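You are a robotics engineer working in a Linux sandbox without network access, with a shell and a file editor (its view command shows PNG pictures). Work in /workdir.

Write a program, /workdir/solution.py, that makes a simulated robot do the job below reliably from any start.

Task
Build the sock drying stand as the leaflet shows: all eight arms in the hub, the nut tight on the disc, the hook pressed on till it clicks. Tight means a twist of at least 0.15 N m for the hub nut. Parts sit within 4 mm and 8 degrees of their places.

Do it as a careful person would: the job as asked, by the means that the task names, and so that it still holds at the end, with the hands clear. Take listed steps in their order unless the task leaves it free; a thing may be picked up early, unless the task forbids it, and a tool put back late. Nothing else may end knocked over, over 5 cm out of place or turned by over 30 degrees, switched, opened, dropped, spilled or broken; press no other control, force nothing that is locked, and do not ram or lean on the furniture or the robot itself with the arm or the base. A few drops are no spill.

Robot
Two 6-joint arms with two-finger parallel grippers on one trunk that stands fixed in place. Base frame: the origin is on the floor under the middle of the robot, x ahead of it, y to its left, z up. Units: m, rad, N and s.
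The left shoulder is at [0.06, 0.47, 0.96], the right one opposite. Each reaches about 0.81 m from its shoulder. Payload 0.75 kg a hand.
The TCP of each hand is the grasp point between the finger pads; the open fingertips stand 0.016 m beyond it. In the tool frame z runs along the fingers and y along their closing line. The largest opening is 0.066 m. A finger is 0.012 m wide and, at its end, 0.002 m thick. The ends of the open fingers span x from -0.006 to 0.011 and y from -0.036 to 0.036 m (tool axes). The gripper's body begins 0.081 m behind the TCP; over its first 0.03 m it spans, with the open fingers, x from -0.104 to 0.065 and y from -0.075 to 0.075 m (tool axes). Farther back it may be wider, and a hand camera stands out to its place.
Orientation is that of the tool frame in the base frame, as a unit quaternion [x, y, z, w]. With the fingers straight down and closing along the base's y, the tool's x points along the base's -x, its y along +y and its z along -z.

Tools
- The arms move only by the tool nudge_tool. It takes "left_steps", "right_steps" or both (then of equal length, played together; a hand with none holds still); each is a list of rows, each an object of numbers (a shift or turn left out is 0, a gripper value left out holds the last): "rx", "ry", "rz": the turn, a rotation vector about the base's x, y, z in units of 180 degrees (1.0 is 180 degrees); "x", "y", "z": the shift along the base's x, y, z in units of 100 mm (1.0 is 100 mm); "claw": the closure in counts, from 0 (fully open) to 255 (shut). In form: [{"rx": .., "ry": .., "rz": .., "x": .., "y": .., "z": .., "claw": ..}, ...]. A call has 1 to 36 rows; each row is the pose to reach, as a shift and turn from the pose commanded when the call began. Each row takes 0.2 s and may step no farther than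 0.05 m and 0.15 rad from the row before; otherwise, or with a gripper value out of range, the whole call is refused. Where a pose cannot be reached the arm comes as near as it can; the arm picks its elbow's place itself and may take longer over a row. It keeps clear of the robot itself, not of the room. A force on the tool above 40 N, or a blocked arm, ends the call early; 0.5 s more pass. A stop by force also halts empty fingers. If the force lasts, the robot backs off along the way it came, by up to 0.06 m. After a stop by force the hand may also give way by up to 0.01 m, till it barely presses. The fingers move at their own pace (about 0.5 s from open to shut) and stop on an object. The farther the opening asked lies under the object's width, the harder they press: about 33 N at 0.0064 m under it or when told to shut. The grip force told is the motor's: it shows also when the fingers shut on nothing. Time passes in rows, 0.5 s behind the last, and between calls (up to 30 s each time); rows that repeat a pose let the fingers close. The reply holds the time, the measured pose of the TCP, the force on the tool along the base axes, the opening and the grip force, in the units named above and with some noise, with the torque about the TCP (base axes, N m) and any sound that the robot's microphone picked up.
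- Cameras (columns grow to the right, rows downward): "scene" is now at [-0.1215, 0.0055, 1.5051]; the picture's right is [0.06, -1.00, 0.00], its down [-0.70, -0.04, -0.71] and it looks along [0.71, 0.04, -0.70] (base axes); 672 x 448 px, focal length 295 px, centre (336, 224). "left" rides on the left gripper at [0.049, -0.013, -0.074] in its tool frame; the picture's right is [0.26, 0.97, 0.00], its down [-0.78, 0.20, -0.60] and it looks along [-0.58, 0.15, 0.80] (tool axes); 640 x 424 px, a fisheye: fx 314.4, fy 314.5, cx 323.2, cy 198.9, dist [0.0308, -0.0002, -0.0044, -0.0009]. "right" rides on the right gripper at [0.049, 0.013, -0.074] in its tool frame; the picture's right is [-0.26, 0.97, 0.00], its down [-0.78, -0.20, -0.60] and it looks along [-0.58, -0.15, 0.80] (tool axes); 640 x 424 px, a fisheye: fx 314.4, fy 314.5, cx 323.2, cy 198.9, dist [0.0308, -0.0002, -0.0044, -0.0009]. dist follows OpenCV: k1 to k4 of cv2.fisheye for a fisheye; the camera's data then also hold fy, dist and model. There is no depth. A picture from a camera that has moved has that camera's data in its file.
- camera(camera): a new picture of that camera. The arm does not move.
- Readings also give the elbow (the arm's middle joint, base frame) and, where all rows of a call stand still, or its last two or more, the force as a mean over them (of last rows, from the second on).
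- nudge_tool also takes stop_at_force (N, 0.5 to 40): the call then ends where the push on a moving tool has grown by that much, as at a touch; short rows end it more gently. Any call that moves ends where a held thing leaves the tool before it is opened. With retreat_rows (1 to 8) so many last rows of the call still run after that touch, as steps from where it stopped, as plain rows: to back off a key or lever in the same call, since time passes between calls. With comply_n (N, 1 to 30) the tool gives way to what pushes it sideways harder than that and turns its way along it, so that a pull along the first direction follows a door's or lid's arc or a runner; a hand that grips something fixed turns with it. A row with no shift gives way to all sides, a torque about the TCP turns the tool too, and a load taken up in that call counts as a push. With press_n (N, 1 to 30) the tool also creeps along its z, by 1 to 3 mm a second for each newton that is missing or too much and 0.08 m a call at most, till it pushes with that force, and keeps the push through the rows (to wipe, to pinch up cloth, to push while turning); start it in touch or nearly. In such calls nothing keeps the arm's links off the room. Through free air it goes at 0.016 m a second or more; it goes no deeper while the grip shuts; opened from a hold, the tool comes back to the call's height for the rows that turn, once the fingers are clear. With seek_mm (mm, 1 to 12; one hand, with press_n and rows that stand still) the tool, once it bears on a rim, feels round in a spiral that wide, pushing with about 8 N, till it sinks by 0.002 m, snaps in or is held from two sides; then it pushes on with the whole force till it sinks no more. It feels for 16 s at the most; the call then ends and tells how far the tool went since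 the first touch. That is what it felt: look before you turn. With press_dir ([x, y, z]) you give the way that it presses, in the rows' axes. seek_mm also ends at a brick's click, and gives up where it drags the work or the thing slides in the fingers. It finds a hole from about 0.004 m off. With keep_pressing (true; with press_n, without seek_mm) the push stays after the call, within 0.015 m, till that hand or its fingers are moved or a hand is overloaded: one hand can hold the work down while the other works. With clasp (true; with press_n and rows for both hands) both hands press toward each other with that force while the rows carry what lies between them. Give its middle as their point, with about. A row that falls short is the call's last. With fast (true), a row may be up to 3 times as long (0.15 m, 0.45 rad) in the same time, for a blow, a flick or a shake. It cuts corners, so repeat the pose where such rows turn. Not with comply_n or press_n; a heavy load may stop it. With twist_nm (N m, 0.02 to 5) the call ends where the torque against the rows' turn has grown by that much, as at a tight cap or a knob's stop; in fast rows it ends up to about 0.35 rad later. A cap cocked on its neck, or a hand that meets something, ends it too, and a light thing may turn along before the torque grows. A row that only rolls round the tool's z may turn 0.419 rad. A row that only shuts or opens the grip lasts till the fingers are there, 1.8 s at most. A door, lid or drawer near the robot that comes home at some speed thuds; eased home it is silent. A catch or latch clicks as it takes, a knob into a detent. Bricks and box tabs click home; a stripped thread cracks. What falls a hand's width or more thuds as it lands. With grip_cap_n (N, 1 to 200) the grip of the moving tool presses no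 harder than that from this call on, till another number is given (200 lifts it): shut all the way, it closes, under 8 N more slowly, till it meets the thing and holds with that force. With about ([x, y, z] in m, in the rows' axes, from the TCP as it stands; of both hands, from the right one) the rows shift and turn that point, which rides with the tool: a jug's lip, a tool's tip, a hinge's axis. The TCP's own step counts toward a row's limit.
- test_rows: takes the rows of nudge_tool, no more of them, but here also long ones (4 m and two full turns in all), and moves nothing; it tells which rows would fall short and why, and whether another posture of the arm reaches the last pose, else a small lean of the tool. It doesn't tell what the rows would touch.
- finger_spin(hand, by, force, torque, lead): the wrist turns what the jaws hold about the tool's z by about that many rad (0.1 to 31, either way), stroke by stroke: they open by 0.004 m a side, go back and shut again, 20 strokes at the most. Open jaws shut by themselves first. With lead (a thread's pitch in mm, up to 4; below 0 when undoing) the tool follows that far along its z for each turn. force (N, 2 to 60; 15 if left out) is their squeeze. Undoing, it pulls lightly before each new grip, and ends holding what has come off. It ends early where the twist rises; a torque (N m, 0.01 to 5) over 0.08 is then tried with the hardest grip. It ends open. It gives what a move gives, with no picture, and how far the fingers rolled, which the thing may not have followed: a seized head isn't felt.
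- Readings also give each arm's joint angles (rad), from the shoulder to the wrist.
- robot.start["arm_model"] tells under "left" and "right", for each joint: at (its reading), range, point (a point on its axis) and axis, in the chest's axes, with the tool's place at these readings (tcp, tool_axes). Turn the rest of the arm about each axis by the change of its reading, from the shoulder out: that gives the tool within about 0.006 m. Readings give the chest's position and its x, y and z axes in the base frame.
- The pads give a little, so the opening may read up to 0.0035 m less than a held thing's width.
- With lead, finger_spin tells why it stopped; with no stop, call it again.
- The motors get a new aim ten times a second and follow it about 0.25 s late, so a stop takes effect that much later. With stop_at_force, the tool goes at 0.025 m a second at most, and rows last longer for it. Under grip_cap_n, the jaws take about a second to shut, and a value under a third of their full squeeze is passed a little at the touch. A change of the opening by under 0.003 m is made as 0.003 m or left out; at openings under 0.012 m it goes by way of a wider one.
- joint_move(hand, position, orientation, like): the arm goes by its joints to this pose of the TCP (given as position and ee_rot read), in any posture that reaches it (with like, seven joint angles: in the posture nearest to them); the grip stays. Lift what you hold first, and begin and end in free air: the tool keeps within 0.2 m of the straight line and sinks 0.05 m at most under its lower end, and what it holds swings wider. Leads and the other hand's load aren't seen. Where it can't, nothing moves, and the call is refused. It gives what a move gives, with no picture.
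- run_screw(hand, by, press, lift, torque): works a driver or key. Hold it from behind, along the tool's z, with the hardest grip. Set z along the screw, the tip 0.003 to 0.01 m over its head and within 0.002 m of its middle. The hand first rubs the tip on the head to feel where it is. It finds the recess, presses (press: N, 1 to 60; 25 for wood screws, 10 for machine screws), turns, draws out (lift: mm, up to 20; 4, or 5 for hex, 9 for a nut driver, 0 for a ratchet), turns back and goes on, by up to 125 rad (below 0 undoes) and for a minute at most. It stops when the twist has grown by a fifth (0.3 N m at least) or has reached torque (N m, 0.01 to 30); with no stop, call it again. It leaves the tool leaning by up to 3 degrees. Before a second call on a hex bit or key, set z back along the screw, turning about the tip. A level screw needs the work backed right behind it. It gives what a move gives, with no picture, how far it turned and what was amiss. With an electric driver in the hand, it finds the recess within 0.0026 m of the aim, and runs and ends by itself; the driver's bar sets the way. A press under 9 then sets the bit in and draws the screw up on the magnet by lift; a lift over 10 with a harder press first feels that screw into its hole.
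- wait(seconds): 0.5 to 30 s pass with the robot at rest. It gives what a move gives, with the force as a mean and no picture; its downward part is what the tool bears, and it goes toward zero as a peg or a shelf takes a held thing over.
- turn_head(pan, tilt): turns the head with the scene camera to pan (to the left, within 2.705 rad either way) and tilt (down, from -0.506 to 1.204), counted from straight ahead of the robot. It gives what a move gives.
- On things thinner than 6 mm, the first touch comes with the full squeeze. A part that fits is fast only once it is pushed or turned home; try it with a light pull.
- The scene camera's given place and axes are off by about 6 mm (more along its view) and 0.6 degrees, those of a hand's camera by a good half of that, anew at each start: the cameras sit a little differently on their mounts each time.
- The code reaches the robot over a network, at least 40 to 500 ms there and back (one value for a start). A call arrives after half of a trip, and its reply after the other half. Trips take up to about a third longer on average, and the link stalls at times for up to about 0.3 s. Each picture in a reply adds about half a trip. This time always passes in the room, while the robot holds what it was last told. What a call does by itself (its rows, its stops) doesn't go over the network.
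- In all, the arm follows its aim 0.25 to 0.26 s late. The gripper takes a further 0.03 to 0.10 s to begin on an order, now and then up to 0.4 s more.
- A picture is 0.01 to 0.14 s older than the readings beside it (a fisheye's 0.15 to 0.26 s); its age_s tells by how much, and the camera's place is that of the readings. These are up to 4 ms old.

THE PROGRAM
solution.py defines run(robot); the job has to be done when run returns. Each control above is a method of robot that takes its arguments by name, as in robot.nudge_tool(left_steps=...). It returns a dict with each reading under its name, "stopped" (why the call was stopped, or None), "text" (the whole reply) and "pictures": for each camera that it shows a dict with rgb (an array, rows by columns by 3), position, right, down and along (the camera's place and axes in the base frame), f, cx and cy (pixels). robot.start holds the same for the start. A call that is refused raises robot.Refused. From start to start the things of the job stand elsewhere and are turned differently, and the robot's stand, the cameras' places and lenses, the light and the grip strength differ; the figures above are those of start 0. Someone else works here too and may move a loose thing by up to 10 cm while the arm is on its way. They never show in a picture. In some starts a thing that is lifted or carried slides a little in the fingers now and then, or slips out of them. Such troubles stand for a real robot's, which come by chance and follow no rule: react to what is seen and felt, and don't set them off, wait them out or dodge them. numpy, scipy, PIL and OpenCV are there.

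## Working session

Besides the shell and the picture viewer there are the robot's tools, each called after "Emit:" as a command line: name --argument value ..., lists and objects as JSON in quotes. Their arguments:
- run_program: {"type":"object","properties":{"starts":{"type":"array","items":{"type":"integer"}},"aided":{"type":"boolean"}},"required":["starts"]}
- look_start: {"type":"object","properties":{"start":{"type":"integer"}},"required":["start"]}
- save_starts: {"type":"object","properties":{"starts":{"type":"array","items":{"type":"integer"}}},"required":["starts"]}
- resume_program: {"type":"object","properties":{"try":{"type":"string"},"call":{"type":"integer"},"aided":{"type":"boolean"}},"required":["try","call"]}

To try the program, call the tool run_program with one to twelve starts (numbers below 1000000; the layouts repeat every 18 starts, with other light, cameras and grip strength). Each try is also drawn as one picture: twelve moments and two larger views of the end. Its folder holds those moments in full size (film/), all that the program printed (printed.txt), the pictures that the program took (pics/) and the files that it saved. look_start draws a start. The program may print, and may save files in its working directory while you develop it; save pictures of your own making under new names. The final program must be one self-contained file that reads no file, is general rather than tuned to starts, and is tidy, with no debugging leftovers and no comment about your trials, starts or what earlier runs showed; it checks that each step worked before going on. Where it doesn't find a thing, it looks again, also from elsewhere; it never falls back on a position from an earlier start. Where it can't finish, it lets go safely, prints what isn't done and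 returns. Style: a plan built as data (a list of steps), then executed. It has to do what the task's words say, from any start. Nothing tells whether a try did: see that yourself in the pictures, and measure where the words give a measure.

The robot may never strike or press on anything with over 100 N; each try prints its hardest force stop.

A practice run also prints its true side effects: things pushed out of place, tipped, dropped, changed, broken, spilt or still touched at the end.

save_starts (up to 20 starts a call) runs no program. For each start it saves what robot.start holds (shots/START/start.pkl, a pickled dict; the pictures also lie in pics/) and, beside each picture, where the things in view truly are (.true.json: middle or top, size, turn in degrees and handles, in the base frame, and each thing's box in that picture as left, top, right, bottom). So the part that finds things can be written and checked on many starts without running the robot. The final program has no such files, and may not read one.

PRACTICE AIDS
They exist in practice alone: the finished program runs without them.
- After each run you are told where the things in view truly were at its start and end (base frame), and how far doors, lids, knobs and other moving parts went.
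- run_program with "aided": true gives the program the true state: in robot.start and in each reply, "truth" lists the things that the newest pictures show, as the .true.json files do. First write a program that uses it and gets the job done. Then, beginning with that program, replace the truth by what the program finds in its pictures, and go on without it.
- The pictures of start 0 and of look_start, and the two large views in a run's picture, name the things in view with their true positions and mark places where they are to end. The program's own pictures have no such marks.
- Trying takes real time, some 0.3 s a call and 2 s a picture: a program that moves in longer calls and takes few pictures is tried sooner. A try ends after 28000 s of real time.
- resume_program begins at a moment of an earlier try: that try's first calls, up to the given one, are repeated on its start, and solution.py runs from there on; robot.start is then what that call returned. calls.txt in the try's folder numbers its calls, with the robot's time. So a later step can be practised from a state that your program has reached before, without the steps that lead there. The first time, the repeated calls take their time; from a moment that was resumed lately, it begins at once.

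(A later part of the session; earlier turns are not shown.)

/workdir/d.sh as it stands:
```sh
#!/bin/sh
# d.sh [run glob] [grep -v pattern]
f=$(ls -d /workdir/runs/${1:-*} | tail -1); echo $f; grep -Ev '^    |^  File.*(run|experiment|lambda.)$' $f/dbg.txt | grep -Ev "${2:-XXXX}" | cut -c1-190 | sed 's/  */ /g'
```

```bash
cd /workdir && cat src/55_bench.py src/60_moves.py
```

```text
# ---------------------------------------------------------------- what stands where

FOUND = 0.3


@dataclasses.dataclass(eq=False)
class Thing:
    """A thing and its pose, if that is known. Its holder is the foot, the rack or the board that it is stuck in."""
    kind: Kind
    pose: np.ndarray = None
    last_pose: np.ndarray = None
    holder: Kind = None

    @property
    def middle(self):
        return apply(self.pose, self.kind.shape.ball[0])

    @property
    def fitted(self):
        return self.holder is FOOT

    def lose(self):
        self.last_pose, self.pose, self.holder = self.pose, None, None


class Bench:
    """The table, the things on it, and the robot's own fixed parts."""

    def __init__(self, rig):
        self.rig = rig
        kinds = [FOOT, RACK, BOARD, LEAFLET, POLE, HUB, DISC, NUT, HOOK] + [PEG_ARM] * 8
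        self.things = [Thing(kind) for kind in kinds]
        self.height = self.rim = self.table_edge = None
        shoulders = [arm.shoulder_read for arm in rig.arms.values()]
        self.fixed = [(block(-400, 118, -590, 590, -200, -125), np.mean(shoulders, 0))]
        self.fixed += [(drum(88, -125, -35) + drum(60, -35, 35), T) for T in shoulders]

    def the(self, kind):
        return next(thing for thing in self.things if thing.kind is kind)

    def bodies(self, *but):
        """The things whose places are known, other than these and those in the hands."""
        but += tuple(arm.held for arm in self.rig.arms.values())
        return [(thing.kind.shape, thing.pose) for thing in self.things if thing.pose is not None and thing not in but]

    def screens(self, but=None):
        held = [body for arm in self.rig.arms.values() if arm.held is not but for body in self.load(arm)]
        return [(shape, T, 0.3 * MM) for shape, T in self.bodies(but) + held]

    def load(self, arm, q=None):
        return [(arm.held.kind.shape, arm.tool(q) @ arm.hold)] if arm.held else []

    def room(self, bodies, others, enough=0.03):
        """The least gap from the bodies to the others, the table and the robot's fixed parts."""
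        lowest = min(apply(T, shape.corners)[:, 2].min() for shape, T in bodies)
        return clearance(bodies, others + self.fixed, min(enough, lowest - self.height))

    def inset(self, points):
        """How far inside the table's rim the points are."""
        return -np.max(points[..., :2] @ self.rim[:, :2].T + self.rim[:, 2], -1)

    def refit(self, thing, views, spread, frame=None, at=None, wider=None):
        """Corrects a thing's pose from new views, within the wider spread if that fits clearly better.

        Returns the fit, or None if the views do not show the thing there."""
        screens, at = self.screens(thing), thing.pose if at is None else at
        found = fit(thing.kind.shape, at, spread, views, screens, frame)
        if wider is not None:
            farther = fit(thing.kind.shape, at, wider, views, screens, frame, tries=6)
            dbg('   wider', 'm %.2f s %.0f' % (farther.merit, farther.support), fmt(1e3 * between(at, farther.pose))) if farther.merit > 1.04 * found.merit else 0
            found = farther if farther.merit > 1.15 * found.merit else found
        dbg('   refit', thing.kind.name, 'm %.2f s %.0f' % (found.merit, found.support), fmt(1e3 * between(at, found.pose)), note(views, thing.kind, found))
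        if found.merit < FOUND or (teal_share(thing.kind, found.pose, views, screens) > 0.4) != thing.kind.teal:
            return None
        self.move(thing, found.pose)
        return found

    def move(self, thing, T):
        for part in self.group(thing):
            if part is not thing:
                part.pose = T @ inverse(thing.pose) @ part.pose
        thing.pose = T

    def find(self, thing, relief, heights=None, kind=None):
        """Seeks a thing where it was, in its holder, if it has one, and then wherever it may rest."""
        if thing.fitted:
            return self.find_stand(relief)
        for holder, T in [(None, thing.last_pose)] * (thing.last_pose is not None) + self.holders(thing):
            views = best_views(relief.views, apply(T, thing.kind.shape.ball[0]))
            if self.refit(thing, views, [1.5 * MM] * 3 + [0.02] * 3, at=T):
                thing.holder = holder
                break
        else:
            kind = kind or thing.kind
            heights = [self.height, self.height + 8 * MM] if heights is None else heights
            found = search(kind, relief, heights, self.bodies(*self.group(thing)))
            dbg('   search', kind.name, 'm %.2f s %.0f' % (found.merit, found.support), found.pose is not None and fmt(found.pose[:3, 3] * 1e3))
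            if found.merit < FOUND + 0.06:
                return False
            self.move(thing, found.pose)
        relief.explain(thing.kind.shape, thing.pose)
        return True

    def find_stand(self, relief):
        """Seeks what has been built so far: the foot first, and then how the whole is turned."""
        foot, best = self.the(FOOT), Fit(None)
        whole = joined(part.kind.shape.at(inverse(foot.pose) @ part.pose) for part in self.group(foot))
        screens = [(*body, 0) for body in self.bodies(*self.group(foot))]
        spread, yaw = [3 * MM, 3 * MM, MM, 0.004, 0.004, 0.03], heading(foot.pose[:3, 0])
        for T in relief.guesses(FOOT, FOOT.rests[0], [self.height], each=1):
            views = best_views(relief.views, T[:3, 3], 4)
            place = pose(fit(FOOT.shape, T, spread, views, screens).pose[:3, 3])
            T = ranked(whole, [place @ turn("z", yaw + angle * DEG) for angle in range(-44, 45, 2)], views, screens)[0]
            best = max(best, fit(whole, T, spread, views, screens, T), key=lambda found: found.merit)
        dbg('   stand', 'm %.2f s %.0f' % (best.merit, best.support), best.pose is not None and fmt(between(foot.pose, best.pose) * 1e3))
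        if best.merit > FOUND - 0.05:
            self.move(foot, best.pose)
        return best.merit > FOUND - 0.05

    def group(self, thing):
        """The thing and all that goes with it."""
        return [part for part in self.things if part is thing or part.holder is (FOOT if thing.fitted else thing.kind)]

    def find_near(self, thing, views, spot):
        relief = Relief(best_views(views, spot, 6) or views, spot[:2] + np.array([[-0.2], [0.2]]) * (1 + (thing.kind is RACK) / 2))
        for shape, T in self.bodies(*self.group(thing)) + [(self.table_edge, np.eye(4))]:
            relief.explain(shape, T)
        return self.find(thing, relief)

    def holders(self, thing):
        """The free places of the cup or the rack that are made for this thing."""
        holder, places = {POLE: (BOARD, [CUP]), PEG_ARM: (RACK, RACK_SLOTS)}.get(thing.kind, (BOARD, []))
        if self.the(holder).pose is None:
            return []
        taken = [T[:3, 3] for shape, T in self.bodies(thing) if shape is thing.kind.shape]
        places = [self.the(holder).pose @ place for place in places]
        return [(holder, T) for T in places if all(np.linalg.norm(T[:3, 3] - other) > 0.015 for other in taken)]

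    def survey(self, views):
        """Finds the table's height and rim, and as many of the things as the views show."""
        relief, foot = Relief(views), self.the(FOOT)
        shoulder_height = self.fixed[0][1][2, 3]
        if not self.find(foot, relief, shoulder_height - np.arange(0.15, 0.29, LAYER)):
            raise Failure("the foot is not to be seen")
        self.height = foot.pose[2, 3]
        rim = relief.table_top(self.height, foot.middle)
        self.rim, self.table_edge = ConvexHull(rim).equations, loop(np.insert(rim, 2, self.height, 1) / MM)
        relief.explain(self.table_edge, np.eye(4))
        full_rack = Kind("full rack", RACK.shape + joined(PEG_ARM.shape.at(slot) for slot in RACK_SLOTS), 1)
        for kind, looks in ((RACK, full_rack), (BOARD, BOARD), (LEAFLET, LEAFLET)):
            self.find(self.the(kind), relief, [self.height], looks)
        self.height = np.median([T[2, 3] for _, T in self.bodies(self.the(LEAFLET))])
        for thing in self.things[4:]:
            self.find(thing, relief)


# ---------------------------------------------------------------- getting about

DOWN = np.diag([-1.0, 1, -1, 1])


def attitude(azimuth, lean=0.0, roll=0.0):
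    """The tool's axes with the fingers down, then leant so that they point toward the azimuth."""
    return turn("z", azimuth) @ turn("y", -lean) @ DOWN @ turn("z", roll)


def beside_shoulder(arm, ahead, inward, up, azimuth, lean, roll):
    """A tool pose from the shoulder, mirrored for the right arm (m and degrees)."""
    side = np.sign(arm.shoulder_read[1, 3])
    return arm.shoulder_read @ shift(ahead, -side * inward, up) @ attitude(*DEG * np.r_[side * azimuth, lean, side * roll])


def sweep(change):
    """About how far the hand moves with this change of the joint angles."""
    return np.linalg.norm(change * [0.55, 0.55, 0.45, 0.25, 0.25, 0.13], axis=-1)


PARKED = (0.21, -0.12, 0.14, 30, 0, 0)
GLANCES = [(0.30, -0.04, 0.11, -25, 22, 0), (0.40, 0.03, 0.04, -60, 30, 0), (0.34, -0.03, 0.04, -120, 30, -60),
           (0.19, 0.42, 0.04, -90, 20, -100), (0.24, 0.22, 0.04, -40, 35, -80), (0.36, 0.37, 0.06, -40, 35, -25),
           (0.30, 0.35, 0.03, 0, -15, 0), (0.39, 0.17, 0.03, -30, -15, 0), (0.16, 0.29, 0.16, -10, 20, -10),
           (0.45, 0.08, 0.07, -10, 5, 10), (0.38, 0.17, 0.12, -10, 25, 30), (0.34, 0.25, 0.09, -30, 10, 60),
           (0.42, 0.11, 0.04, 0, 35, 95), (0.28, 0.22, 0.04, 80, 30, 110)]


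class Mover:
    """Moves the arms about the bench without touching anything, and looks for things."""

    def __init__(self, robot):
        self.rig = Rig(robot)
        self.arms = list(self.rig.arms.values())
        self.bench = Bench(self.rig)

    def other(self, arm):
        return self.arms[1 - self.arms.index(arm)]

    def get_bearings(self):
        """Looks at the room from many sides, well above the table, to calibrate the robot and find the things."""
        def go(arm, place):
            arm.play(arm.aims([arm.solve(beside_shoulder(arm, *place))]), 0.24)

        for arm in self.arms:
            q = arm.joints()
            arm.jump(np.r_[q[0], q[1] - 0.2, q[2:] + [0.1, 0, 0.1, 0]])
            go(arm, PARKED)
        views = []
        for pan, tilt in ((0.35, 0.75), (-0.35, 0.75), (0, 0.85)):
            self.rig.call("turn_head", pan=pan, tilt=tilt)
            views.append(self.rig.look("scene"))
        for arm in self.arms:
            for place in GLANCES:
                go(arm, place)
                views.append(self.rig.look(arm.side))
            go(arm, PARKED)
        agreeing = self.rig.calibrate(views)
        dbg('agree', agreeing, *[fmt(np.r_[a.offset, between(a.mount_read, a.mount), between(a.shoulder_read, a.shoulder)] * 1e3, '%.0f') + ';' for a in self.arms])
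        if np.median(agreeing) < 30:
            raise Failure("the pictures do not agree with each other")
        self.bench.survey(views)

    def room(self, arm, q, opening, others, enough=0.03):
        """How clear the arm and its load are at these joint angles."""
        *hand, forearm, upper = arm.bodies(q, opening)
        hand += self.bench.load(arm, q)
        return self.bench.room(hand + [forearm], others, clearance(hand, [upper], enough))

    def route(self, arm, goal, width, berth):
        """The postures of a clear way to the goal, or None: straight through the joints, or over what is between."""
        start = arm.joints()
        others = self.bench.bodies() + self.other(arm).bodies() + self.bench.load(self.other(arm))
        ends = [(q, self.room(arm, q, width, others)) for q in (start, goal)]
        stops = np.array([start, goal] + self.retreats(arm, start) + self.retreats(arm, goal))

        @functools.cache
        def clear(a, b):
            for q in np.linspace(stops[a], stops[b], int(sweep(stops[b] - stops[a]) / 0.025) + 2)[1:]:
                need = min([0.028] + [gap - 2 * MM + 0.12 * max(sweep(q - end) - 0.05, 0) for end, gap in ends])
                if self.room(arm, q, width, others) < min(need, berth * need):
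                    return False
            return True

        lengths = sweep(stops[:, None] - stops) + 0.02
        while True:
            toward = shortest_path(lengths, indices=1, return_predecessors=True)[1]
            if toward[0] < 0:
                return None
            route = [0]
            while route[-1] != 1:
                route.append(toward[route[-1]])
            blocked = next((leg for leg in itertools.pairwise(route) if not clear(*leg)), None)
            if blocked is None:
                dbg('   travel', arm.side, route, fmt(goal, '%.2f'), 'room', fmt([e[1] * 1e3 for e in ends], '%.0f'), berth)
                return list(stops[route[1:]])
            lengths[blocked] = lengths[blocked[::-1]] = np.inf

    def travel(self, arm, T, opening=None):
        """Brings the tool to a pose by a clear way, if it can one that gives everything a wide berth."""
        goal, width = arm.reach(T), max(arm.opening(), opening or 0)
        route = next(filter(None, (self.route(arm, goal, width, berth) for berth in (1, 0.7, 0.35))), None)
        if not route:
            raise Failure(f"the {arm.side} arm has no clear way")
        arm.trim = np.zeros(6)
        arm.play(arm.aims(route), 0.16 if arm.held else 0.22, opening)

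    @staticmethod
    def retreats(arm, q):
        """Postures with the wrist higher or nearer than at q, and the hand turned the same way if it can be."""
        wrist = forward(np.eye(4), q)[1][4]
        postures = []
        for rise, share in ((0.05, 1), (0.1, 0.95), (0.17, 0.85), (0.26, 0.7), (0.34, 0.55), (0.05, 0.7), (0.16, 0.55)):
            radius = max(share * np.linalg.norm(wrist[:2]), 0.2)
            raised = backward(np.eye(4), shift(radius, 0, wrist[2] + rise + HAND))
            posture = np.r_[q[0], raised[1:3], q[3], q[4] + np.cos(q[3]) * np.sum(q[1:3] - raised[1:3]), q[5]]
            if np.isfinite(posture).all():
                postures.append(np.clip(posture, *(arm.limits.T + arm.offset + [[0.03], [-0.03]])))
        return postures

    def park(self, arm):
        T = beside_shoulder(arm, *PARKED)
        if np.linalg.norm(between(arm.tool(), T)) > 0.1:
            self.travel(arm, T, None if arm.held else OPEN)
        if not arm.in_step:
            arm.jump(arm.solve(T))

    def viewpoints(self, arm, point, elevations, distances, keep_from=(), across=np.zeros(3)):
        """Tool poses, the best first, from which the hand's camera sees the point, if it can across a direction."""
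        sight = unit([-0.25, -6 * arm.mount[1, 3], 1])
        sideways = unit(np.cross(sight, [1, 0, 0]))
        eye_to_tool = inverse(pose(arm.mount[:3, 3], np.c_[np.cross(sideways, sight), sideways, sight]))
        ways = list(itertools.product(range(0, 360, 15), enumerate(elevations), enumerate(distances), range(0, 360, 60)))
        poses = np.array([pose(point) @ attitude(azimuth * DEG, (90 - elevation) * DEG, roll * DEG) @ shift(z=-distance)
                          for azimuth, (_, elevation), (_, distance), roll in ways]) @ eye_to_tool
        joints = backward(arm.shoulder, poses)
        costs = (arm.strain(poses) + [0.4 * way[1][0] + 0.3 * way[2][0] for way in ways]
                 + 0.25 * np.nan_to_num(np.abs(joints - arm.joints()).max(1)) + (poses[:, :3, :3] @ sight @ across) ** 2)
        busy = self.other(arm).bodies() + list(keep_from)
        others = self.bench.bodies() + busy + self.bench.load(self.other(arm))
        screens = [(shape, T, 0) for shape, T in others]
        for k in np.argsort(costs)[:np.isfinite(costs).sum()]:
            eye = apply(poses[k], arm.mount[:3, 3])
            near = point[None] + 0.045 * unit(eye - point)
            if not hidden(near, eye, screens, 3 * MM).any() and self.room(arm, joints[k], OPEN, others) > 0.025:
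                yield poses[k]

    def watch(self, arm, point, elevations=(60, 45, 75, 30), distances=(0.17, 0.22, 0.3), **wishes):
        """Points an empty hand's camera at the point. Tells whether it could."""
        for T in itertools.islice(self.viewpoints(arm, point, elevations, distances, **wishes), 0, 12, 4):
            try:
                self.travel(arm, T, OPEN)
                return True
            except Failure as failure:
                print(f"Looking from elsewhere, as {failure}.")
        return False

    def nearer_arm(self, point):
        return min(self.arms, key=lambda arm: np.linalg.norm(point - arm.shoulder[:3, 3]) + bool(arm.held))

    def inspect(self, thing, spread, arm=None, point=None):
        """Takes a close look at a thing. Tells whether it is about where it should be."""
        point = thing.middle if point is None else point
        arm = arm or self.nearer_arm(point)
        self.park(self.other(arm))
        return self.watch(arm, point) and self.bench.refit(thing, [self.rig.look(arm.side)], spread)

    def seek(self, thing):
        """Looks for a thing that is not where it was: first round that place, then all over the table."""
        height, views = self.bench.height, []
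        spots = [np.array([x, y, height]) for x in (0.34, 0.56) for y in (-0.42, -0.16, 0.1, 0.36)]
        last_pose = thing.last_pose if thing.pose is None else thing.pose
        if last_pose is not None:
            last_seen = apply(last_pose, thing.kind.shape.ball[0])
            spots.sort(key=lambda spot: np.linalg.norm(spot - last_seen))
            spots.insert(0, np.r_[last_seen[:2], height])
        for spot in spots:
            arm = self.nearer_arm(spot)
            self.park(self.other(arm))
            eyes, aimed = [], spot + 0.06 * thing.fitted * UP
            for T in self.viewpoints(arm, aimed, (62, 50, 75), (0.3, 0.36, 0.24)):
                eye = apply(T, arm.mount[:3, 3])
                if all(np.linalg.norm(eye - other) > 0.15 for other in eyes):
                    eyes.append(eye)
                    self.travel(arm, T, OPEN)
                    views.append(self.rig.look(arm.side))
                if len(eyes) == 3:
                    break
            if eyes and self.bench.find_near(thing, views, spot):
                return
        raise Failure(f"the {thing.kind.name} is nowhere to be seen")
```

```bash
cd /workdir && cat src/65_handling.py
```

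```text
# ---------------------------------------------------------------- taking and putting down

@dataclasses.dataclass(eq=False)
class Grip:
    """A way to hold a thing: the tool's pose in it, the width between the pads, and how much it is disliked.

    Far off, the fingers may come at it a little askew; the thing then rights itself between them."""
    pose: np.ndarray
    width: float
    cost: float
    askew: np.ndarray = None


def grips(place, width, azimuths, leans, depth, cost, skews=(0,)):
    """Grips of a place that lies depth beyond the tool's point (mm and degrees). A lean above 0 has the camera below."""
    def tool(azimuth, lean, skew):
        return (pose(np.multiply(place, MM)) @ turn("z", azimuth * DEG) @ turn("x", skew * DEG)
                @ attitude(0, lean * DEG) @ shift(z=-depth * MM))

    return [Grip(tool(azimuth, lean, 0), width * MM, cost(lean) + (skew / 7) ** 2, tool(azimuth, lean, skew))
            for azimuth in azimuths for lean in leans for skew in skews]


SQUARE, ROUND, FLATS = range(0, 360, 90), range(0, 360, 15), np.arange(22.5, 360, 45)
LEANS = range(-120, 121, 10)
GRIPS = {
    FOOT: grips((0, 0, 44), 40, ROUND, (-60, -50, -40, 40, 50, 60), 4, lambda lean: 0),
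    POLE: grips((0, 0, 130), 16, SQUARE, LEANS, 3, lambda lean: ((lean + 25) / 90) ** 2 + (lean > 10)),
    HUB: grips((0, 0, 50), 58, ROUND, LEANS, 3, lambda lean: ((lean + 15) / 70) ** 2),
    PEG_ARM: grips((20, 0, 8), 8, (0,), range(-50, 51, 5), 9, lambda lean: (lean / 40) ** 2, (-9, -6, -3, 0, 3, 6, 9)),
    DISC: grips((0, 0, 6.5), 54, ROUND, range(-60, 61, 5), 12, lambda lean: (lean / 50) ** 2),
    NUT: grips((0, 0, 10), 29, FLATS, LEANS, 10, lambda lean: (lean / 50) ** 2),
    HOOK: (grips((0, 0, 12.5), 18, (90, 270), [a for a in LEANS if abs(a) >= 50], 11.5, lambda lean: ((abs(lean) - 60) / 50) ** 2)
           + grips((0, 0, 11), 18, (0, 180), range(-50, 51, 10), 10, lambda lean: (lean / 50) ** 2)),
}
PULL_OUT = {FOOT: 0.0, POLE: 0.055, HUB: 0.048, PEG_ARM: 0.07}
STAND_OFF = 0.045


def jaw_gap(width):
    """How far the fingers open to go round something of this width."""
    return min(1.3 * width + 0.01, OPEN)


class Site:
    """Poses at which a thing is to be taken or left, and what each grip of each arm costs there."""

    def __init__(self, mover, thing, poses, rise, choices, taking):
        self.mover, self.thing, self.poses, self.rise, self.choices = mover, thing, poses, rise, choices
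        tools = np.array(poses) @ np.array([grip.askew if taking else grip.pose for grip in choices])[:, None]
        self.tools = np.array([tools, tools @ shift(z=-STAND_OFF), shift(z=rise) @ tools])
        low = (tools[..., 2, :3] @ PALM.corners.T).min(-1) + tools[..., 2, 3] < mover.bench.height + 6 * MM
        self.costs = np.array([arm.strain(self.tools).max(0) + np.where(low, np.inf, 0) for arm in mover.arms])
        self.checked = np.zeros(self.costs.shape, bool)

    def check(self, index):
        """Adds to a cost how tight the place is for the hand. Tells whether that had been done already."""
        if self.checked[index]:
            return True
        arm, grip, bench = self.mover.arms[index[0]], self.choices[index[1]], self.mover.bench
        others, own = bench.bodies(self.thing), [(self.thing.kind.shape, self.poses[index[2]])]
        postures = [arm.bodies(arm.solve(T), jaw_gap(grip.width)) for T in self.tools[:, index[1], index[2]]]
        fingers = min(bench.room(bodies[:2], others, 0.004) for bodies in postures)
        rest = min([bench.room(bodies[2:4], others, clearance(bodies[:3], bodies[4:])) for bodies in postures]
                   + [clearance(postures[0][2:3], own)])
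        cramped = fingers < -1.5 * MM or rest < 6 * MM
        self.costs[index] += np.inf if cramped else 0.3 * np.exp(-fingers / MM) + 3 * np.exp(-rest / 0.008)
        self.checked[index] = True
        return False


def best_carry(start, end):
    """The cheapest arm and grip that suit both sites: (cost, arm's number, grip's number, pose numbers), or None."""
    liking = np.array([grip.cost for grip in start.choices])
    while True:
        total = liking + start.costs.min(2) + end.costs.min(2)
        way = np.unravel_index(total.argmin(), total.shape)
        if not np.isfinite(total[way]):
            return None
        picks = [site.costs[way].argmin() for site in (start, end)]
        if start.check((*way, picks[0])) and end.check((*way, picks[1])):
            return total[way], *way, picks


class Handler(Mover):
    """Takes things, carries them and puts them down."""

    def site(self, thing, poses, rise=None, choices=None, taking=False):
        rise = PULL_OUT.get(thing.kind, 0.03) if rise is None else rise
        return Site(self, thing, poses, rise, choices or GRIPS[thing.kind], taking)

    def carrier(self, thing):
        return next((arm for arm in self.arms if arm.held is thing), None)

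    def source(self, thing):
        return self.site(thing, [thing.pose], taking=True)

    def approach(self, arm, thing, grip):
        """Brings the open fingers round a thing, after a last look at it from just before it. Returns the pose aimed at."""
        dbg('grasp', thing.kind.name, arm.side, 'lean %.0f' % (angle_between(grip.pose[:3, 2], -UP) / DEG), 'x up %.2f' % grip.pose[2, 0], 'skew %.0f' % (angle_between(grip.pose[:3, 1], grip.askew[:3, 1]) / DEG), 'cost %.1f' % grip.cost)
        self.park(self.other(arm))
        self.travel(arm, thing.pose @ grip.askew @ shift(z=-STAND_OFF), jaw_gap(grip.width))
        turning = min(0.06, 2 * MM / thing.kind.shape.ball[1])
        spread = np.array([2.5 * MM, 2.5 * MM, 1.5 * MM, 0.012, 0.012, turning if thing.kind.sides else 0.001])
        if not self.bench.refit(thing, [self.rig.look(arm.side)], spread, wider=spread * [3, 3, 1, 1, 1, 3]):
            thing.lose()
            raise Failure(f"the {thing.kind.name} is not where it was")
        T, tips = thing.pose @ grip.askew, (0, 0, 0.01)
        arm.glide(T @ shift(z=-0.026))
        arm.settle(T @ shift(z=-0.023), (1.5 * MM, 2.5 * MM, 0.03), tips)
        arm.glide(T @ shift(z=-0.003), 0.06)
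        arm.settle(T, (1.2 * MM, 1.2 * MM, 0.03), tips, tries=2)
        return T

    def grasp(self, arm, thing, grip):
        T = self.approach(arm, thing, grip)
        arm.grip(0)
        dbg('   shut', arm.opening(), arm.reading('grip_force'), fmt(1e3 * between(T, arm.tool())))
        if not -4 * MM < arm.opening() - grip.width < 3 * MM:
            self.let_go(arm, grip.width)
            raise Failure(f"the fingers did not close on the {thing.kind.name}")
        off_centre = between(np.eye(4), inverse(T) @ arm.tool()) * [1, 0, 1, 0, 1, 0]
        arm.held, arm.hold = thing, inverse(grip.pose @ nudged(np.eye(4), off_centre))
        thing.last_pose, thing.holder = thing.pose, None

    def take(self, arm, thing, grip):
        self.grasp(arm, thing, grip)
        arm.glide(shift(z=PULL_OUT.get(thing.kind, 0.03)) @ arm.tool(), 0.07)

    def see_hold(self, arm, views):
        """Finds how the held thing sits in the fingers now."""
        thing, tool = arm.held, views[0].tool
        thing.pose = tool @ arm.hold
        snug, slid = [MM, 0.5 * MM, MM, 0.01, 0.02, 0.01], [5 * MM, 0.5 * MM, 5 * MM, 0.015, 0.14, 0.015]
        found = arm.opening() > 2 * MM and self.bench.refit(thing, views, snug, tool @ shift(z=0.008), wider=slid)
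        if not found:
            raise Failure(f"the {thing.kind.name} is not to be seen in the fingers")
        arm.hold = inverse(tool) @ thing.pose
        return found

    def let_go(self, arm, width=None):
        """Opens the fingers without strain on what they hold, and draws them back."""
        if arm.held:
            arm.held.pose = arm.tool() @ arm.hold
        gap = jaw_gap(width or arm.opening())
        arm.held = None
        arm.relax(gap)
        self.back_off(arm, -STAND_OFF * arm.tool()[:3, 2])

    @staticmethod
    def back_off(arm, way):
        """Moves the tool straight along this way, as far as the arm reaches."""
        tool = arm.tool()
        arm.glide(next((T for T in (pose(share * way) @ tool for share in (1, 0.7, 0.45)) if arm.solve(T) is not None), tool))

    def free_spots(self, thing, radius, overhang=0.0):
        """Places of the table at which a disc of this radius lies clear of the rest, with the gap that is left."""
        bench = self.bench
        spots = np.array([(x, y, bench.height) for x in np.arange(0.24, 0.7, 0.005) for y in np.arange(-0.6, 0.6, 0.005)])
        gaps = bench.inset(spots) + overhang
        for shape, T in bench.bodies(thing):
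            gaps = np.minimum(gaps, footprint_gap(shape, T, spots))
        return spots[gaps > radius], gaps[gaps > radius] - radius

    def fetch(self, thing, goals, rise):
        """Takes a thing so that it can be brought to one of the goals, by way of the table if need be."""
        for _ in range(3):
            if thing.pose is None:
                self.seek(thing)
            start, end = self.source(thing), self.site(thing, goals, rise)
            direct = best_carry(start, end)
            dbg('fetch', thing.kind.name, direct)
            relay = None if direct and direct[0] < 3 else self.best_relay(thing, end)
            if direct and (not relay or direct[0] < relay[0] + 2):
                self.take(self.arms[direct[1]], thing, start.choices[direct[2]])
                return self.arms[direct[1]]
            if not relay:
                break
            _, arm, grip, rest = relay
            self.take(arm, thing, grip)
            self.put_down(arm, rest)
        raise Failure(f"no grip brings the {thing.kind.name} to its place")

    def resting_poses(self, thing):
        """Poses in which a thing may be left for a while."""
        if thing.kind is PEG_ARM:
            return [T for _, T in self.bench.holders(thing)]
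        spots, gaps = self.free_spots(thing, thing.kind.shape.ball[1] + 0.012)
        far = np.max([np.linalg.norm((spots - arm.shoulder[:3, 3])[:, :2], axis=1) for arm in self.arms], 0)
        chosen = []
        for spot in spots[np.argsort(far - np.minimum(gaps, 0.05))]:
            if len(chosen) < 8 and all(np.linalg.norm(spot - other) > 0.06 for other in chosen):
                chosen.append(spot)
        rests = {POLE: POLE.rests[1:], HOOK: HOOK.rests[:2]}.get(thing.kind, thing.kind.rests[:1])
        return [pose(spot) @ turn("z", yaw * DEG) @ rest for spot in chosen for yaw in range(0, 360, 20) for rest in rests]

    def best_relay(self, thing, end):
        """The best way to put a thing down so that it can be taken anew for the site: (cost, arm, grip, pose)."""
        start, rests = self.source(thing), self.resting_poses(thing)
        leave = retake = self.site(thing, rests)
        while True:
            legs = [(np.array([grip.cost for grip in far.choices]) + far.costs.min(2))[..., None] + near.costs
                    for near, far in ((leave, start), (retake, end))]
            total = sum(leg.min((0, 1)) for leg in legs)
            k = total.argmin()
            if not np.isfinite(total[k]):
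                return None
            first, second = (np.unravel_index(leg[..., k].argmin(), leg.shape[:2]) for leg in legs)
            if (start.check((*first, 0)) and end.check((*second, end.costs[second].argmin()))
                    and leave.check((*first, k)) and retake.check((*second, k))):
                dbg('relay', total[k], first, second, fmt(rests[k][:3, 3] * 1e3))
                return total[k], self.arms[first[0]], start.choices[first[1]], rests[k]

    def put_down(self, arm, rest):
        self.park(self.other(arm))
        self.travel(arm, shift(z=PULL_OUT.get(arm.held.kind, 0.03)) @ rest @ inverse(arm.hold))
        with contextlib.suppress(Failure):
            self.see_hold(arm, [self.rig.look(arm.side)])
        T = rest @ inverse(arm.hold)
        arm.glide(shift(z=0.02) @ T)
        arm.settle(shift(z=0.02) @ T, (MM, 2 * MM, 0.03))
        arm.glide(shift(z=-0.003) @ T, 0.03)
        self.let_go(arm)

    def lay_aside(self, arm):
        """Puts the held thing down in a free place or where it was taken, whichever suits its hold best."""
        rests = self.resting_poses(arm.held) + [arm.held.last_pose]
        self.put_down(arm, rests[self.best_place(arm, rests)])

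    def best_place(self, arm, poses, rise=None):
        """The number of the pose to which the held thing is brought most easily."""
        site = self.site(arm.held, poses, rise, [Grip(inverse(arm.hold), arm.opening(), 0)])
        site.costs[self.arms.index(self.other(arm))] = np.inf
        carry = best_carry(site, site)
        if not carry:
            raise Failure(f"the {arm.held.kind.name} cannot be placed as it is held")
        return carry[3][0]

    def clear_hands(self):
        self.recover(empty_handed=True)
        for arm in self.arms:
            self.park(arm)

    def recover(self, empty_handed):
        """After a failure: frees the hands from where they are, and notes what has slipped out of them."""
        for arm in self.arms:
            if not arm.in_step:
                arm.jump(arm.joints())
            if arm.held:
                arm.grip(0)
            if arm.held and arm.opening() < 2 * MM:
                print(f"The {arm.held.kind.name} has slipped out of the fingers.")
                arm.held.pose = arm.tool() @ arm.hold
                arm.held.lose()
                arm.held = None
            if self.room(arm, arm.joints(), arm.opening(), self.bench.bodies()) < 0.01:
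                if arm.held:
                    self.back_off(arm, 0.06 * UP)
                else:
                    self.let_go(arm)
            if arm.held and empty_handed:
                self.lay_aside(arm)
```

```bash
cd /workdir && ./d.sh '029_start14' 'feel|travel' | sed -n '/STEP hub/,$p' | head -90
```

```text
[136 v42 226s] STEP hub onto the pole
[136 v42 226s] fetch hub (0.38963719989926604, 1, 408, [0, 1])
[136 v42 226s] grasp hub right lean 40 x up 0.64 skew 0 cost 0.1
[139 v43 237s] refit hub m 0.61 s 195 0.6 -0.2 -0.2 -2.5 -0.5 -1.1 
[141 v43 239s] settled 0 0.3 -0.3 0.6 -1.5 -4.0 2.2 | trim 1 -3 -0 -3 -1 1
[143 v43 241s] settled 0 -0.2 0.1 -0.3 0.0 4.1 3.2 | trim 1 1 -3 -5 4 1
[144 v43 242s] shut 0.0568 32.8 -0.8 -0.4 -0.4 -0.1 1.6 -1.4
[145 v43 245s] TEXT ['stopped in row 7 (right hand): the held thing left the tool; the commanded pose is now the measured one']
[145 v43 245s] PRINT Trouble with 'hub onto the pole': stopped in row 7 (right hand): the held thing left the tool; the commanded pose is now the measured one.
[145 v43 245s] MARK fail145
[145 v43 245s] 
[151 v44 263s] socket [0.0014480286488922096, 0.011639821043688672]
[158 v46 290s] wider m 0.13 s 34 -2.0 -4.4 -4.5 -7.4 8.5 -4.4
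[158 v46 290s] refit hub m 0.13 s 34 -2.0 -4.4 -4.5 -7.4 8.5 -4.4 
[158 v46 290s] PRINT Trouble with 'hub onto the pole': the hub is not to be seen in the fingers.
[158 v46 290s] MARK fail158
[158 v46 290s] 
[165 v47 317s] socket [0.0919272086612323, 0.003691928229956582]
[172 v49 343s] wider m 0.07 s 25 -2.8 -7.6 4.6 -134.9 51.1 2.8
[172 v49 343s] refit hub m 0.07 s 25 -2.8 -7.6 4.6 -134.9 51.1 2.8 
[172 v49 343s] PRINT Trouble with 'hub onto the pole': the hub is not to be seen in the fingers.
[172 v49 343s] MARK fail172
[172 v49 343s] 
[176 v50 356s] wider m 0.09 s 18 -4.3 9.2 4.2 126.6 56.6 -5.7
[176 v50 356s] refit hub m 0.09 s 18 -4.3 9.2 4.2 126.6 56.6 -5.7 
[178 v50 358s] settled 0 0.2 0.5 0.2 -1.7 -3.7 -1.1 | trim 2 -1 -0 -3 -4 3
[181 v50 362s] fetch hub (0.4479591492010537, 1, 358, [0, 2])
[181 v50 362s] grasp hub right lean 40 x up 0.64 skew 0 cost 0.1
[183 v51 364s] wider m 0.06 s 25 0.6 15.1 -0.1 1.8 -1.0 -121.8
[183 v51 364s] refit hub m 0.06 s 25 0.6 15.1 -0.1 1.8 -1.0 -121.8 
[183 v51 364s] PRINT Trouble with 'hub onto the pole': the hub is not where it was.
[183 v51 364s] MARK fail183
[183 v51 364s] 
[189 v54 373s] refit hub m 0.04 s 27 0.2 -1.6 -1.1 -25.6 -8.1 -2.1 
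[189 v54 373s] search hub m 0.51 s 123 302.0 1.8 769.5
[189 v54 373s] fetch hub (0.6516439708560462, 1, 134, [0, 3])
[189 v54 373s] grasp hub right lean 30 x up 0.50 skew 0 cost 0.0
[191 v55 381s] wider m 0.44 s 131 -1.4 -0.3 1.1 3.7 1.6 24.2
[191 v55 381s] refit hub m 0.42 s 125 -0.8 0.0 1.1 3.1 2.0 10.8 
[193 v55 384s] settled 0 -0.5 0.5 0.8 -0.6 -0.2 -0.5 | trim 2 -2 1 -0 -1 3
[195 v55 386s] settled 0 -0.1 -1.0 -0.7 -1.5 1.8 2.0 | trim 0 -1 1 -2 2 2
[196 v55 387s] shut 0.0572 33.0 -0.1 1.1 0.4 1.7 -0.1 -3.2
[201 v56 405s] socket [0.08038114648847607, 0.06449961464988511]
[207 v58 429s] refit hub m 0.46 s 201 0.8 0.9 -0.2 18.1 -2.6 -0.4 
[207 v58 429s] refit pole m 0.61 s 64 0.7 -0.0 -1.5 0.4 1.1 3.4 
[209 v58 432s] settled 0 0.1 0.1 0.4 1.6 0.4 1.7 | trim -1 -1 1 2 -2 -3
[214 v61 444s] refit hub m 0.47 s 261 -0.1 0.1 0.0 2.1 3.1 -0.9 
[214 v61 444s] refit pole m 0.63 s 131 0.1 -0.6 0.0 -0.1 0.6 3.0 
[218 v61 447s] settled 3 0.2 0.4 1.6 3.5 2.0 2.5 | trim -1 -7 -7 5 4 -3
[234 v61 461s] PRINT Trouble with 'hub onto the pole': the hub does not find its way in.
[234 v61 461s] MARK fail234
[234 v61 461s] 
[236 v61 464s] sits -0.5 -0.8 42.7 -1.8 -4.7 -1576.8
[242 v62 489s] socket [0.05068818790413526, 0.04501555913501684]
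[247 v64 506s] refit hub m 0.44 s 176 0.4 0.7 0.0 15.0 -5.8 -1.6 
[247 v64 506s] refit pole m 0.56 s 57 0.8 2.4 0.1 13.0 -8.6 69.8 
[250 v64 510s] settled 1 0.1 0.4 1.6 -0.9 -2.2 -0.7 | trim 1 -7 -6 -6 5 6
[255 v67 521s] refit hub m 0.50 s 279 -0.1 0.2 -0.0 2.9 1.5 -3.4 
[255 v67 521s] refit pole m 0.59 s 102 0.7 -0.1 -0.3 1.5 -0.8 0.4 
[259 v67 525s] settled 3 0.7 0.0 1.4 -5.6 -2.5 2.4 | trim 2 -8 -5 -9 4 4
[275 v67 539s] PRINT Trouble with 'hub onto the pole': the hub does not find its way in.
[275 v67 539s] MARK fail275
[275 v67 539s] 
[275 v67 539s] STEP hands clear
[281 v68 557s] refit hub m 0.29 s 85 -1.2 0.2 -0.2 2.0 22.4 0.5 
[283 v68 559s] settled 0 -0.2 -0.3 1.6 2.1 1.7 -1.5 | trim -1 -5 1 5 2 -4
[287 v68 571s] MARK hands
[287 v68 571s] 
[287 v68 571s] PRINT Not done: hub onto the pole; arm 1 into the hub; arm 2 into the hub; arm 3 into the hub; arm 4 into the hub; arm 5 into the hub; arm 6 into the hub; arm 7 into the hub; 
[287 v68 571s] MARK end
[287 v68 571s] cpu 77.609931293 wall 868.7648766040802
```

```bash
cd /workdir && ./d.sh '029_start4' 'feel|travel' | sed -n '/STEP pole/,$p' | head -70
```

```text
[82 v32 149s] STEP pole into the foot
[82 v32 149s] sits 109.8 -393.3 -6.9 -6.3 -0.9 -1747.3
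[82 v32 149s] fetch pole (0.23955460044185883, 1, 8, [0, 3])
[82 v32 149s] grasp pole right lean 40 x up 0.64 skew 0 cost 0.0
[85 v33 160s] refit pole m 0.39 s 50 0.2 -1.4 -0.7 -0.3 -3.0 -6.0 
[87 v33 163s] settled 0 -0.1 0.1 0.8 -0.6 -2.2 2.8 | trim 1 -2 -0 -1 1 -1
[89 v33 165s] settled 0 -0.1 0.0 0.8 -3.4 2.0 1.0 | trim 2 -3 -4 -7 4 5
[90 v33 166s] shut 0.0149 32.7 0.7 -0.6 -0.6 -2.2 -0.0 -3.5
[95 v35 176s] wider m 0.40 s 63 7.0 -31.0 -16.2 -187.1 -43.9 10.7
[95 v35 176s] refit pole m 0.40 s 63 7.0 -31.0 -16.2 -187.1 -43.9 10.7 
[95 v35 176s] refit foot m 0.53 s 213 -0.0 0.0 -0.3 -3.4 0.2 -2.4 
[97 v35 180s] settled 0 0.7 1.3 1.8 5.2 -1.4 0.9 | trim -1 -1 -3 4 1 -4
[101 v38 188s] refit pole m 0.51 s 128 1.4 -14.0 0.9 -97.2 -9.7 2.1 
[101 v38 188s] refit foot m 0.56 s 281 0.2 0.7 0.4 0.2 -0.3 3.1 
[104 v38 191s] settled 3 0.3 -0.2 0.5 -4.2 -2.3 -4.6 | trim 2 -9 -1 -7 -3 9
[107 v38 195s] push 1.0 -0.0 -0.2 27.7 -1.9 -4.5 -1.5 [0.2 0.6 2.8]
[108 v38 196s] push 1.0 0.6 0.6 14.9 1.1 -3.8 -1.7 [ 0.1 -0.6 3.2]
[109 v38 197s] push 1.0 1.2 1.5 14.7 24.0 -6.0 -1.4 [-0.1 -4.1 10.3]
[110 v38 199s] push 6.5 1.8 1.1 14.4 3.8 -2.6 -5.4 [-0.1 -4. 9.4]
[111 v38 202s] push 12.0 -0.5 -2.1 10.2 -6.6 -10.3 3.1 [2.6 6.8 4.8]
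[112 v38 204s] push 12.0 -0.3 -1.8 4.2 -5.6 -3.7 1.7 [-1.8 0.5 10.8]
[113 v38 206s] push 12.0 -0.1 -1.6 -0.3 -0.6 -6.9 -4.2 [-1.5 1.4 12.8]
[117 v40 209s] refit foot m 0.52 s 162 0.6 -0.0 0.2 -1.4 -0.8 0.2 
[117 v40 209s] refit pole m 0.59 s 124 0.0 1.5 -0.4 0.8 5.0 -2.2 
[117 v40 209s] sits 0.3 -0.2 -0.9 2.1 0.1 -1577.4
[117 v40 209s] MARK pole
[117 v40 209s] 
[117 v40 209s] STEP hub onto the pole
[117 v40 209s] fetch hub (0.40390772852956497, 1, 333, [0, 1])
[117 v40 209s] grasp hub right lean 40 x up 0.64 skew 0 cost 0.1
[120 v41 219s] refit hub m 0.67 s 208 0.3 -0.9 -0.5 -6.1 -1.2 1.5 
[122 v41 222s] settled 0 -0.7 -0.1 -0.3 -3.2 -2.3 2.3 | trim 2 -2 2 -1 -4 0
[124 v41 224s] settled 0 0.4 0.2 0.1 2.7 1.9 -2.4 | trim 1 -0 1 1 -1 -1
[125 v41 225s] shut 0.0569 33.6 -0.5 0.6 -0.5 1.1 -1.7 1.8
[131 v42 246s] socket [0.6141643648154866, 0.007906613481863433]
[137 v44 264s] wider m 0.54 s 227 5.0 2.4 -2.6 35.7 -72.8 -19.6
[137 v44 264s] refit hub m 0.51 s 216 4.6 1.7 -2.1 25.5 -67.0 -17.5 
[137 v44 264s] refit pole m 0.70 s 105 -2.5 -1.1 0.7 -0.9 2.5 -108.8 
[142 v44 269s] settled 2 -0.3 -0.1 -1.2 -2.9 5.0 3.1 | trim -1 -9 -3 -1 1 0
[147 v47 284s] refit hub m 0.57 s 294 0.2 0.2 -0.5 3.4 -2.7 -2.8 
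[147 v47 284s] refit pole m 0.60 s 128 -0.2 1.4 0.0 1.0 -0.1 -5.2 
[149 v47 286s] settled 2 -0.2 -0.1 0.7 -9.4 7.6 -5.6 | trim -2 -9 4 4 -4 -1
[169 v47 305s] PRINT Trouble with 'hub onto the pole': the hub does not find its way in.
[169 v47 305s] MARK fail169
[169 v47 305s] 
[171 v47 308s] sits 1.0 0.6 43.9 10.3 -0.1 1571.1
[176 v48 326s] socket [0.011629527530656946, 0.5819307351970282]
[182 v50 344s] wider m 0.57 s 244 2.3 0.9 -6.7 8.8 -17.3 10.1
[182 v50 344s] refit hub m 0.54 s 229 1.9 0.6 -5.1 7.3 -12.7 9.8 
[182 v50 344s] refit pole m 0.65 s 94 0.3 -1.0 0.9 0.7 -0.5 9.9 
[187 v50 349s] settled 2 0.1 -0.7 -1.2 -6.8 0.6 -2.6 | trim 1 -6 -6 -3 6 -3
[192 v53 364s] refit hub m 0.54 s 280 0.1 0.2 -1.3 1.2 -2.0 0.9 
[192 v53 364s] refit pole m 0.52 s 106 0.5 1.4 -0.2 3.0 -0.2 7.3 
[196 v53 368s] settled 3 -0.4 0.2 -0.2 -4.5 5.6 -2.3 | trim 2 -6 -3 2 -1 1
[213 v53 384s] PRINT Trouble with 'hub onto the pole': the hub does not find its way in.
[213 v53 384s] MARK fail213
[213 v53 384s] 
[215 v53 387s] sits 0.1 -0.4 43.2 8.6 -2.7 3139.0
[220 v54 406s] socket [0.0007386497038244722, 0.6108876970126206]
[226 v56 423s] refit hub m 0.55 s 227 -1.0 -0.5 0.0 -10.3 20.7 2.1 
[226 v56 423s] refit pole m 0.67 s 102 -0.4 -0.9 -0.9 0.2 -1.0 -8.1 
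[229 v56 426s] settled 1 1.2 -0.4 1.8 -1.9 -3.4 0.1 | trim -1 -8 -5 1 4 -5
[234 v59 441s] refit hub m 0.57 s 300 -0.1 0.2 -0.0 2.7 2.3 0.5 
[234 v59 441s] refit pole m 0.56 s 124 -0.2 1.2 -0.1 1.1 -0.3 0.5 
[238 v59 445s] settled 3 1.4 -0.5 1.2 -9.0 -4.0 -3.7 | trim -1 -8 -7 5 4 -6
[260 v59 466s] PRINT Trouble with 'hub onto the pole': the hub does not find its way in.
[260 v59 466s] MARK fail260
[260 v59 466s] 
[265 v60 480s] refit hub m 0.59 s 172 -1.2 -1.4 -3.0 -14.5 13.7 0.2 
[267 v60 483s] settled 0 0.8 0.6 0.8 6.8 -5.7 -3.4 | trim -2 -5 1 1 -5 2
```

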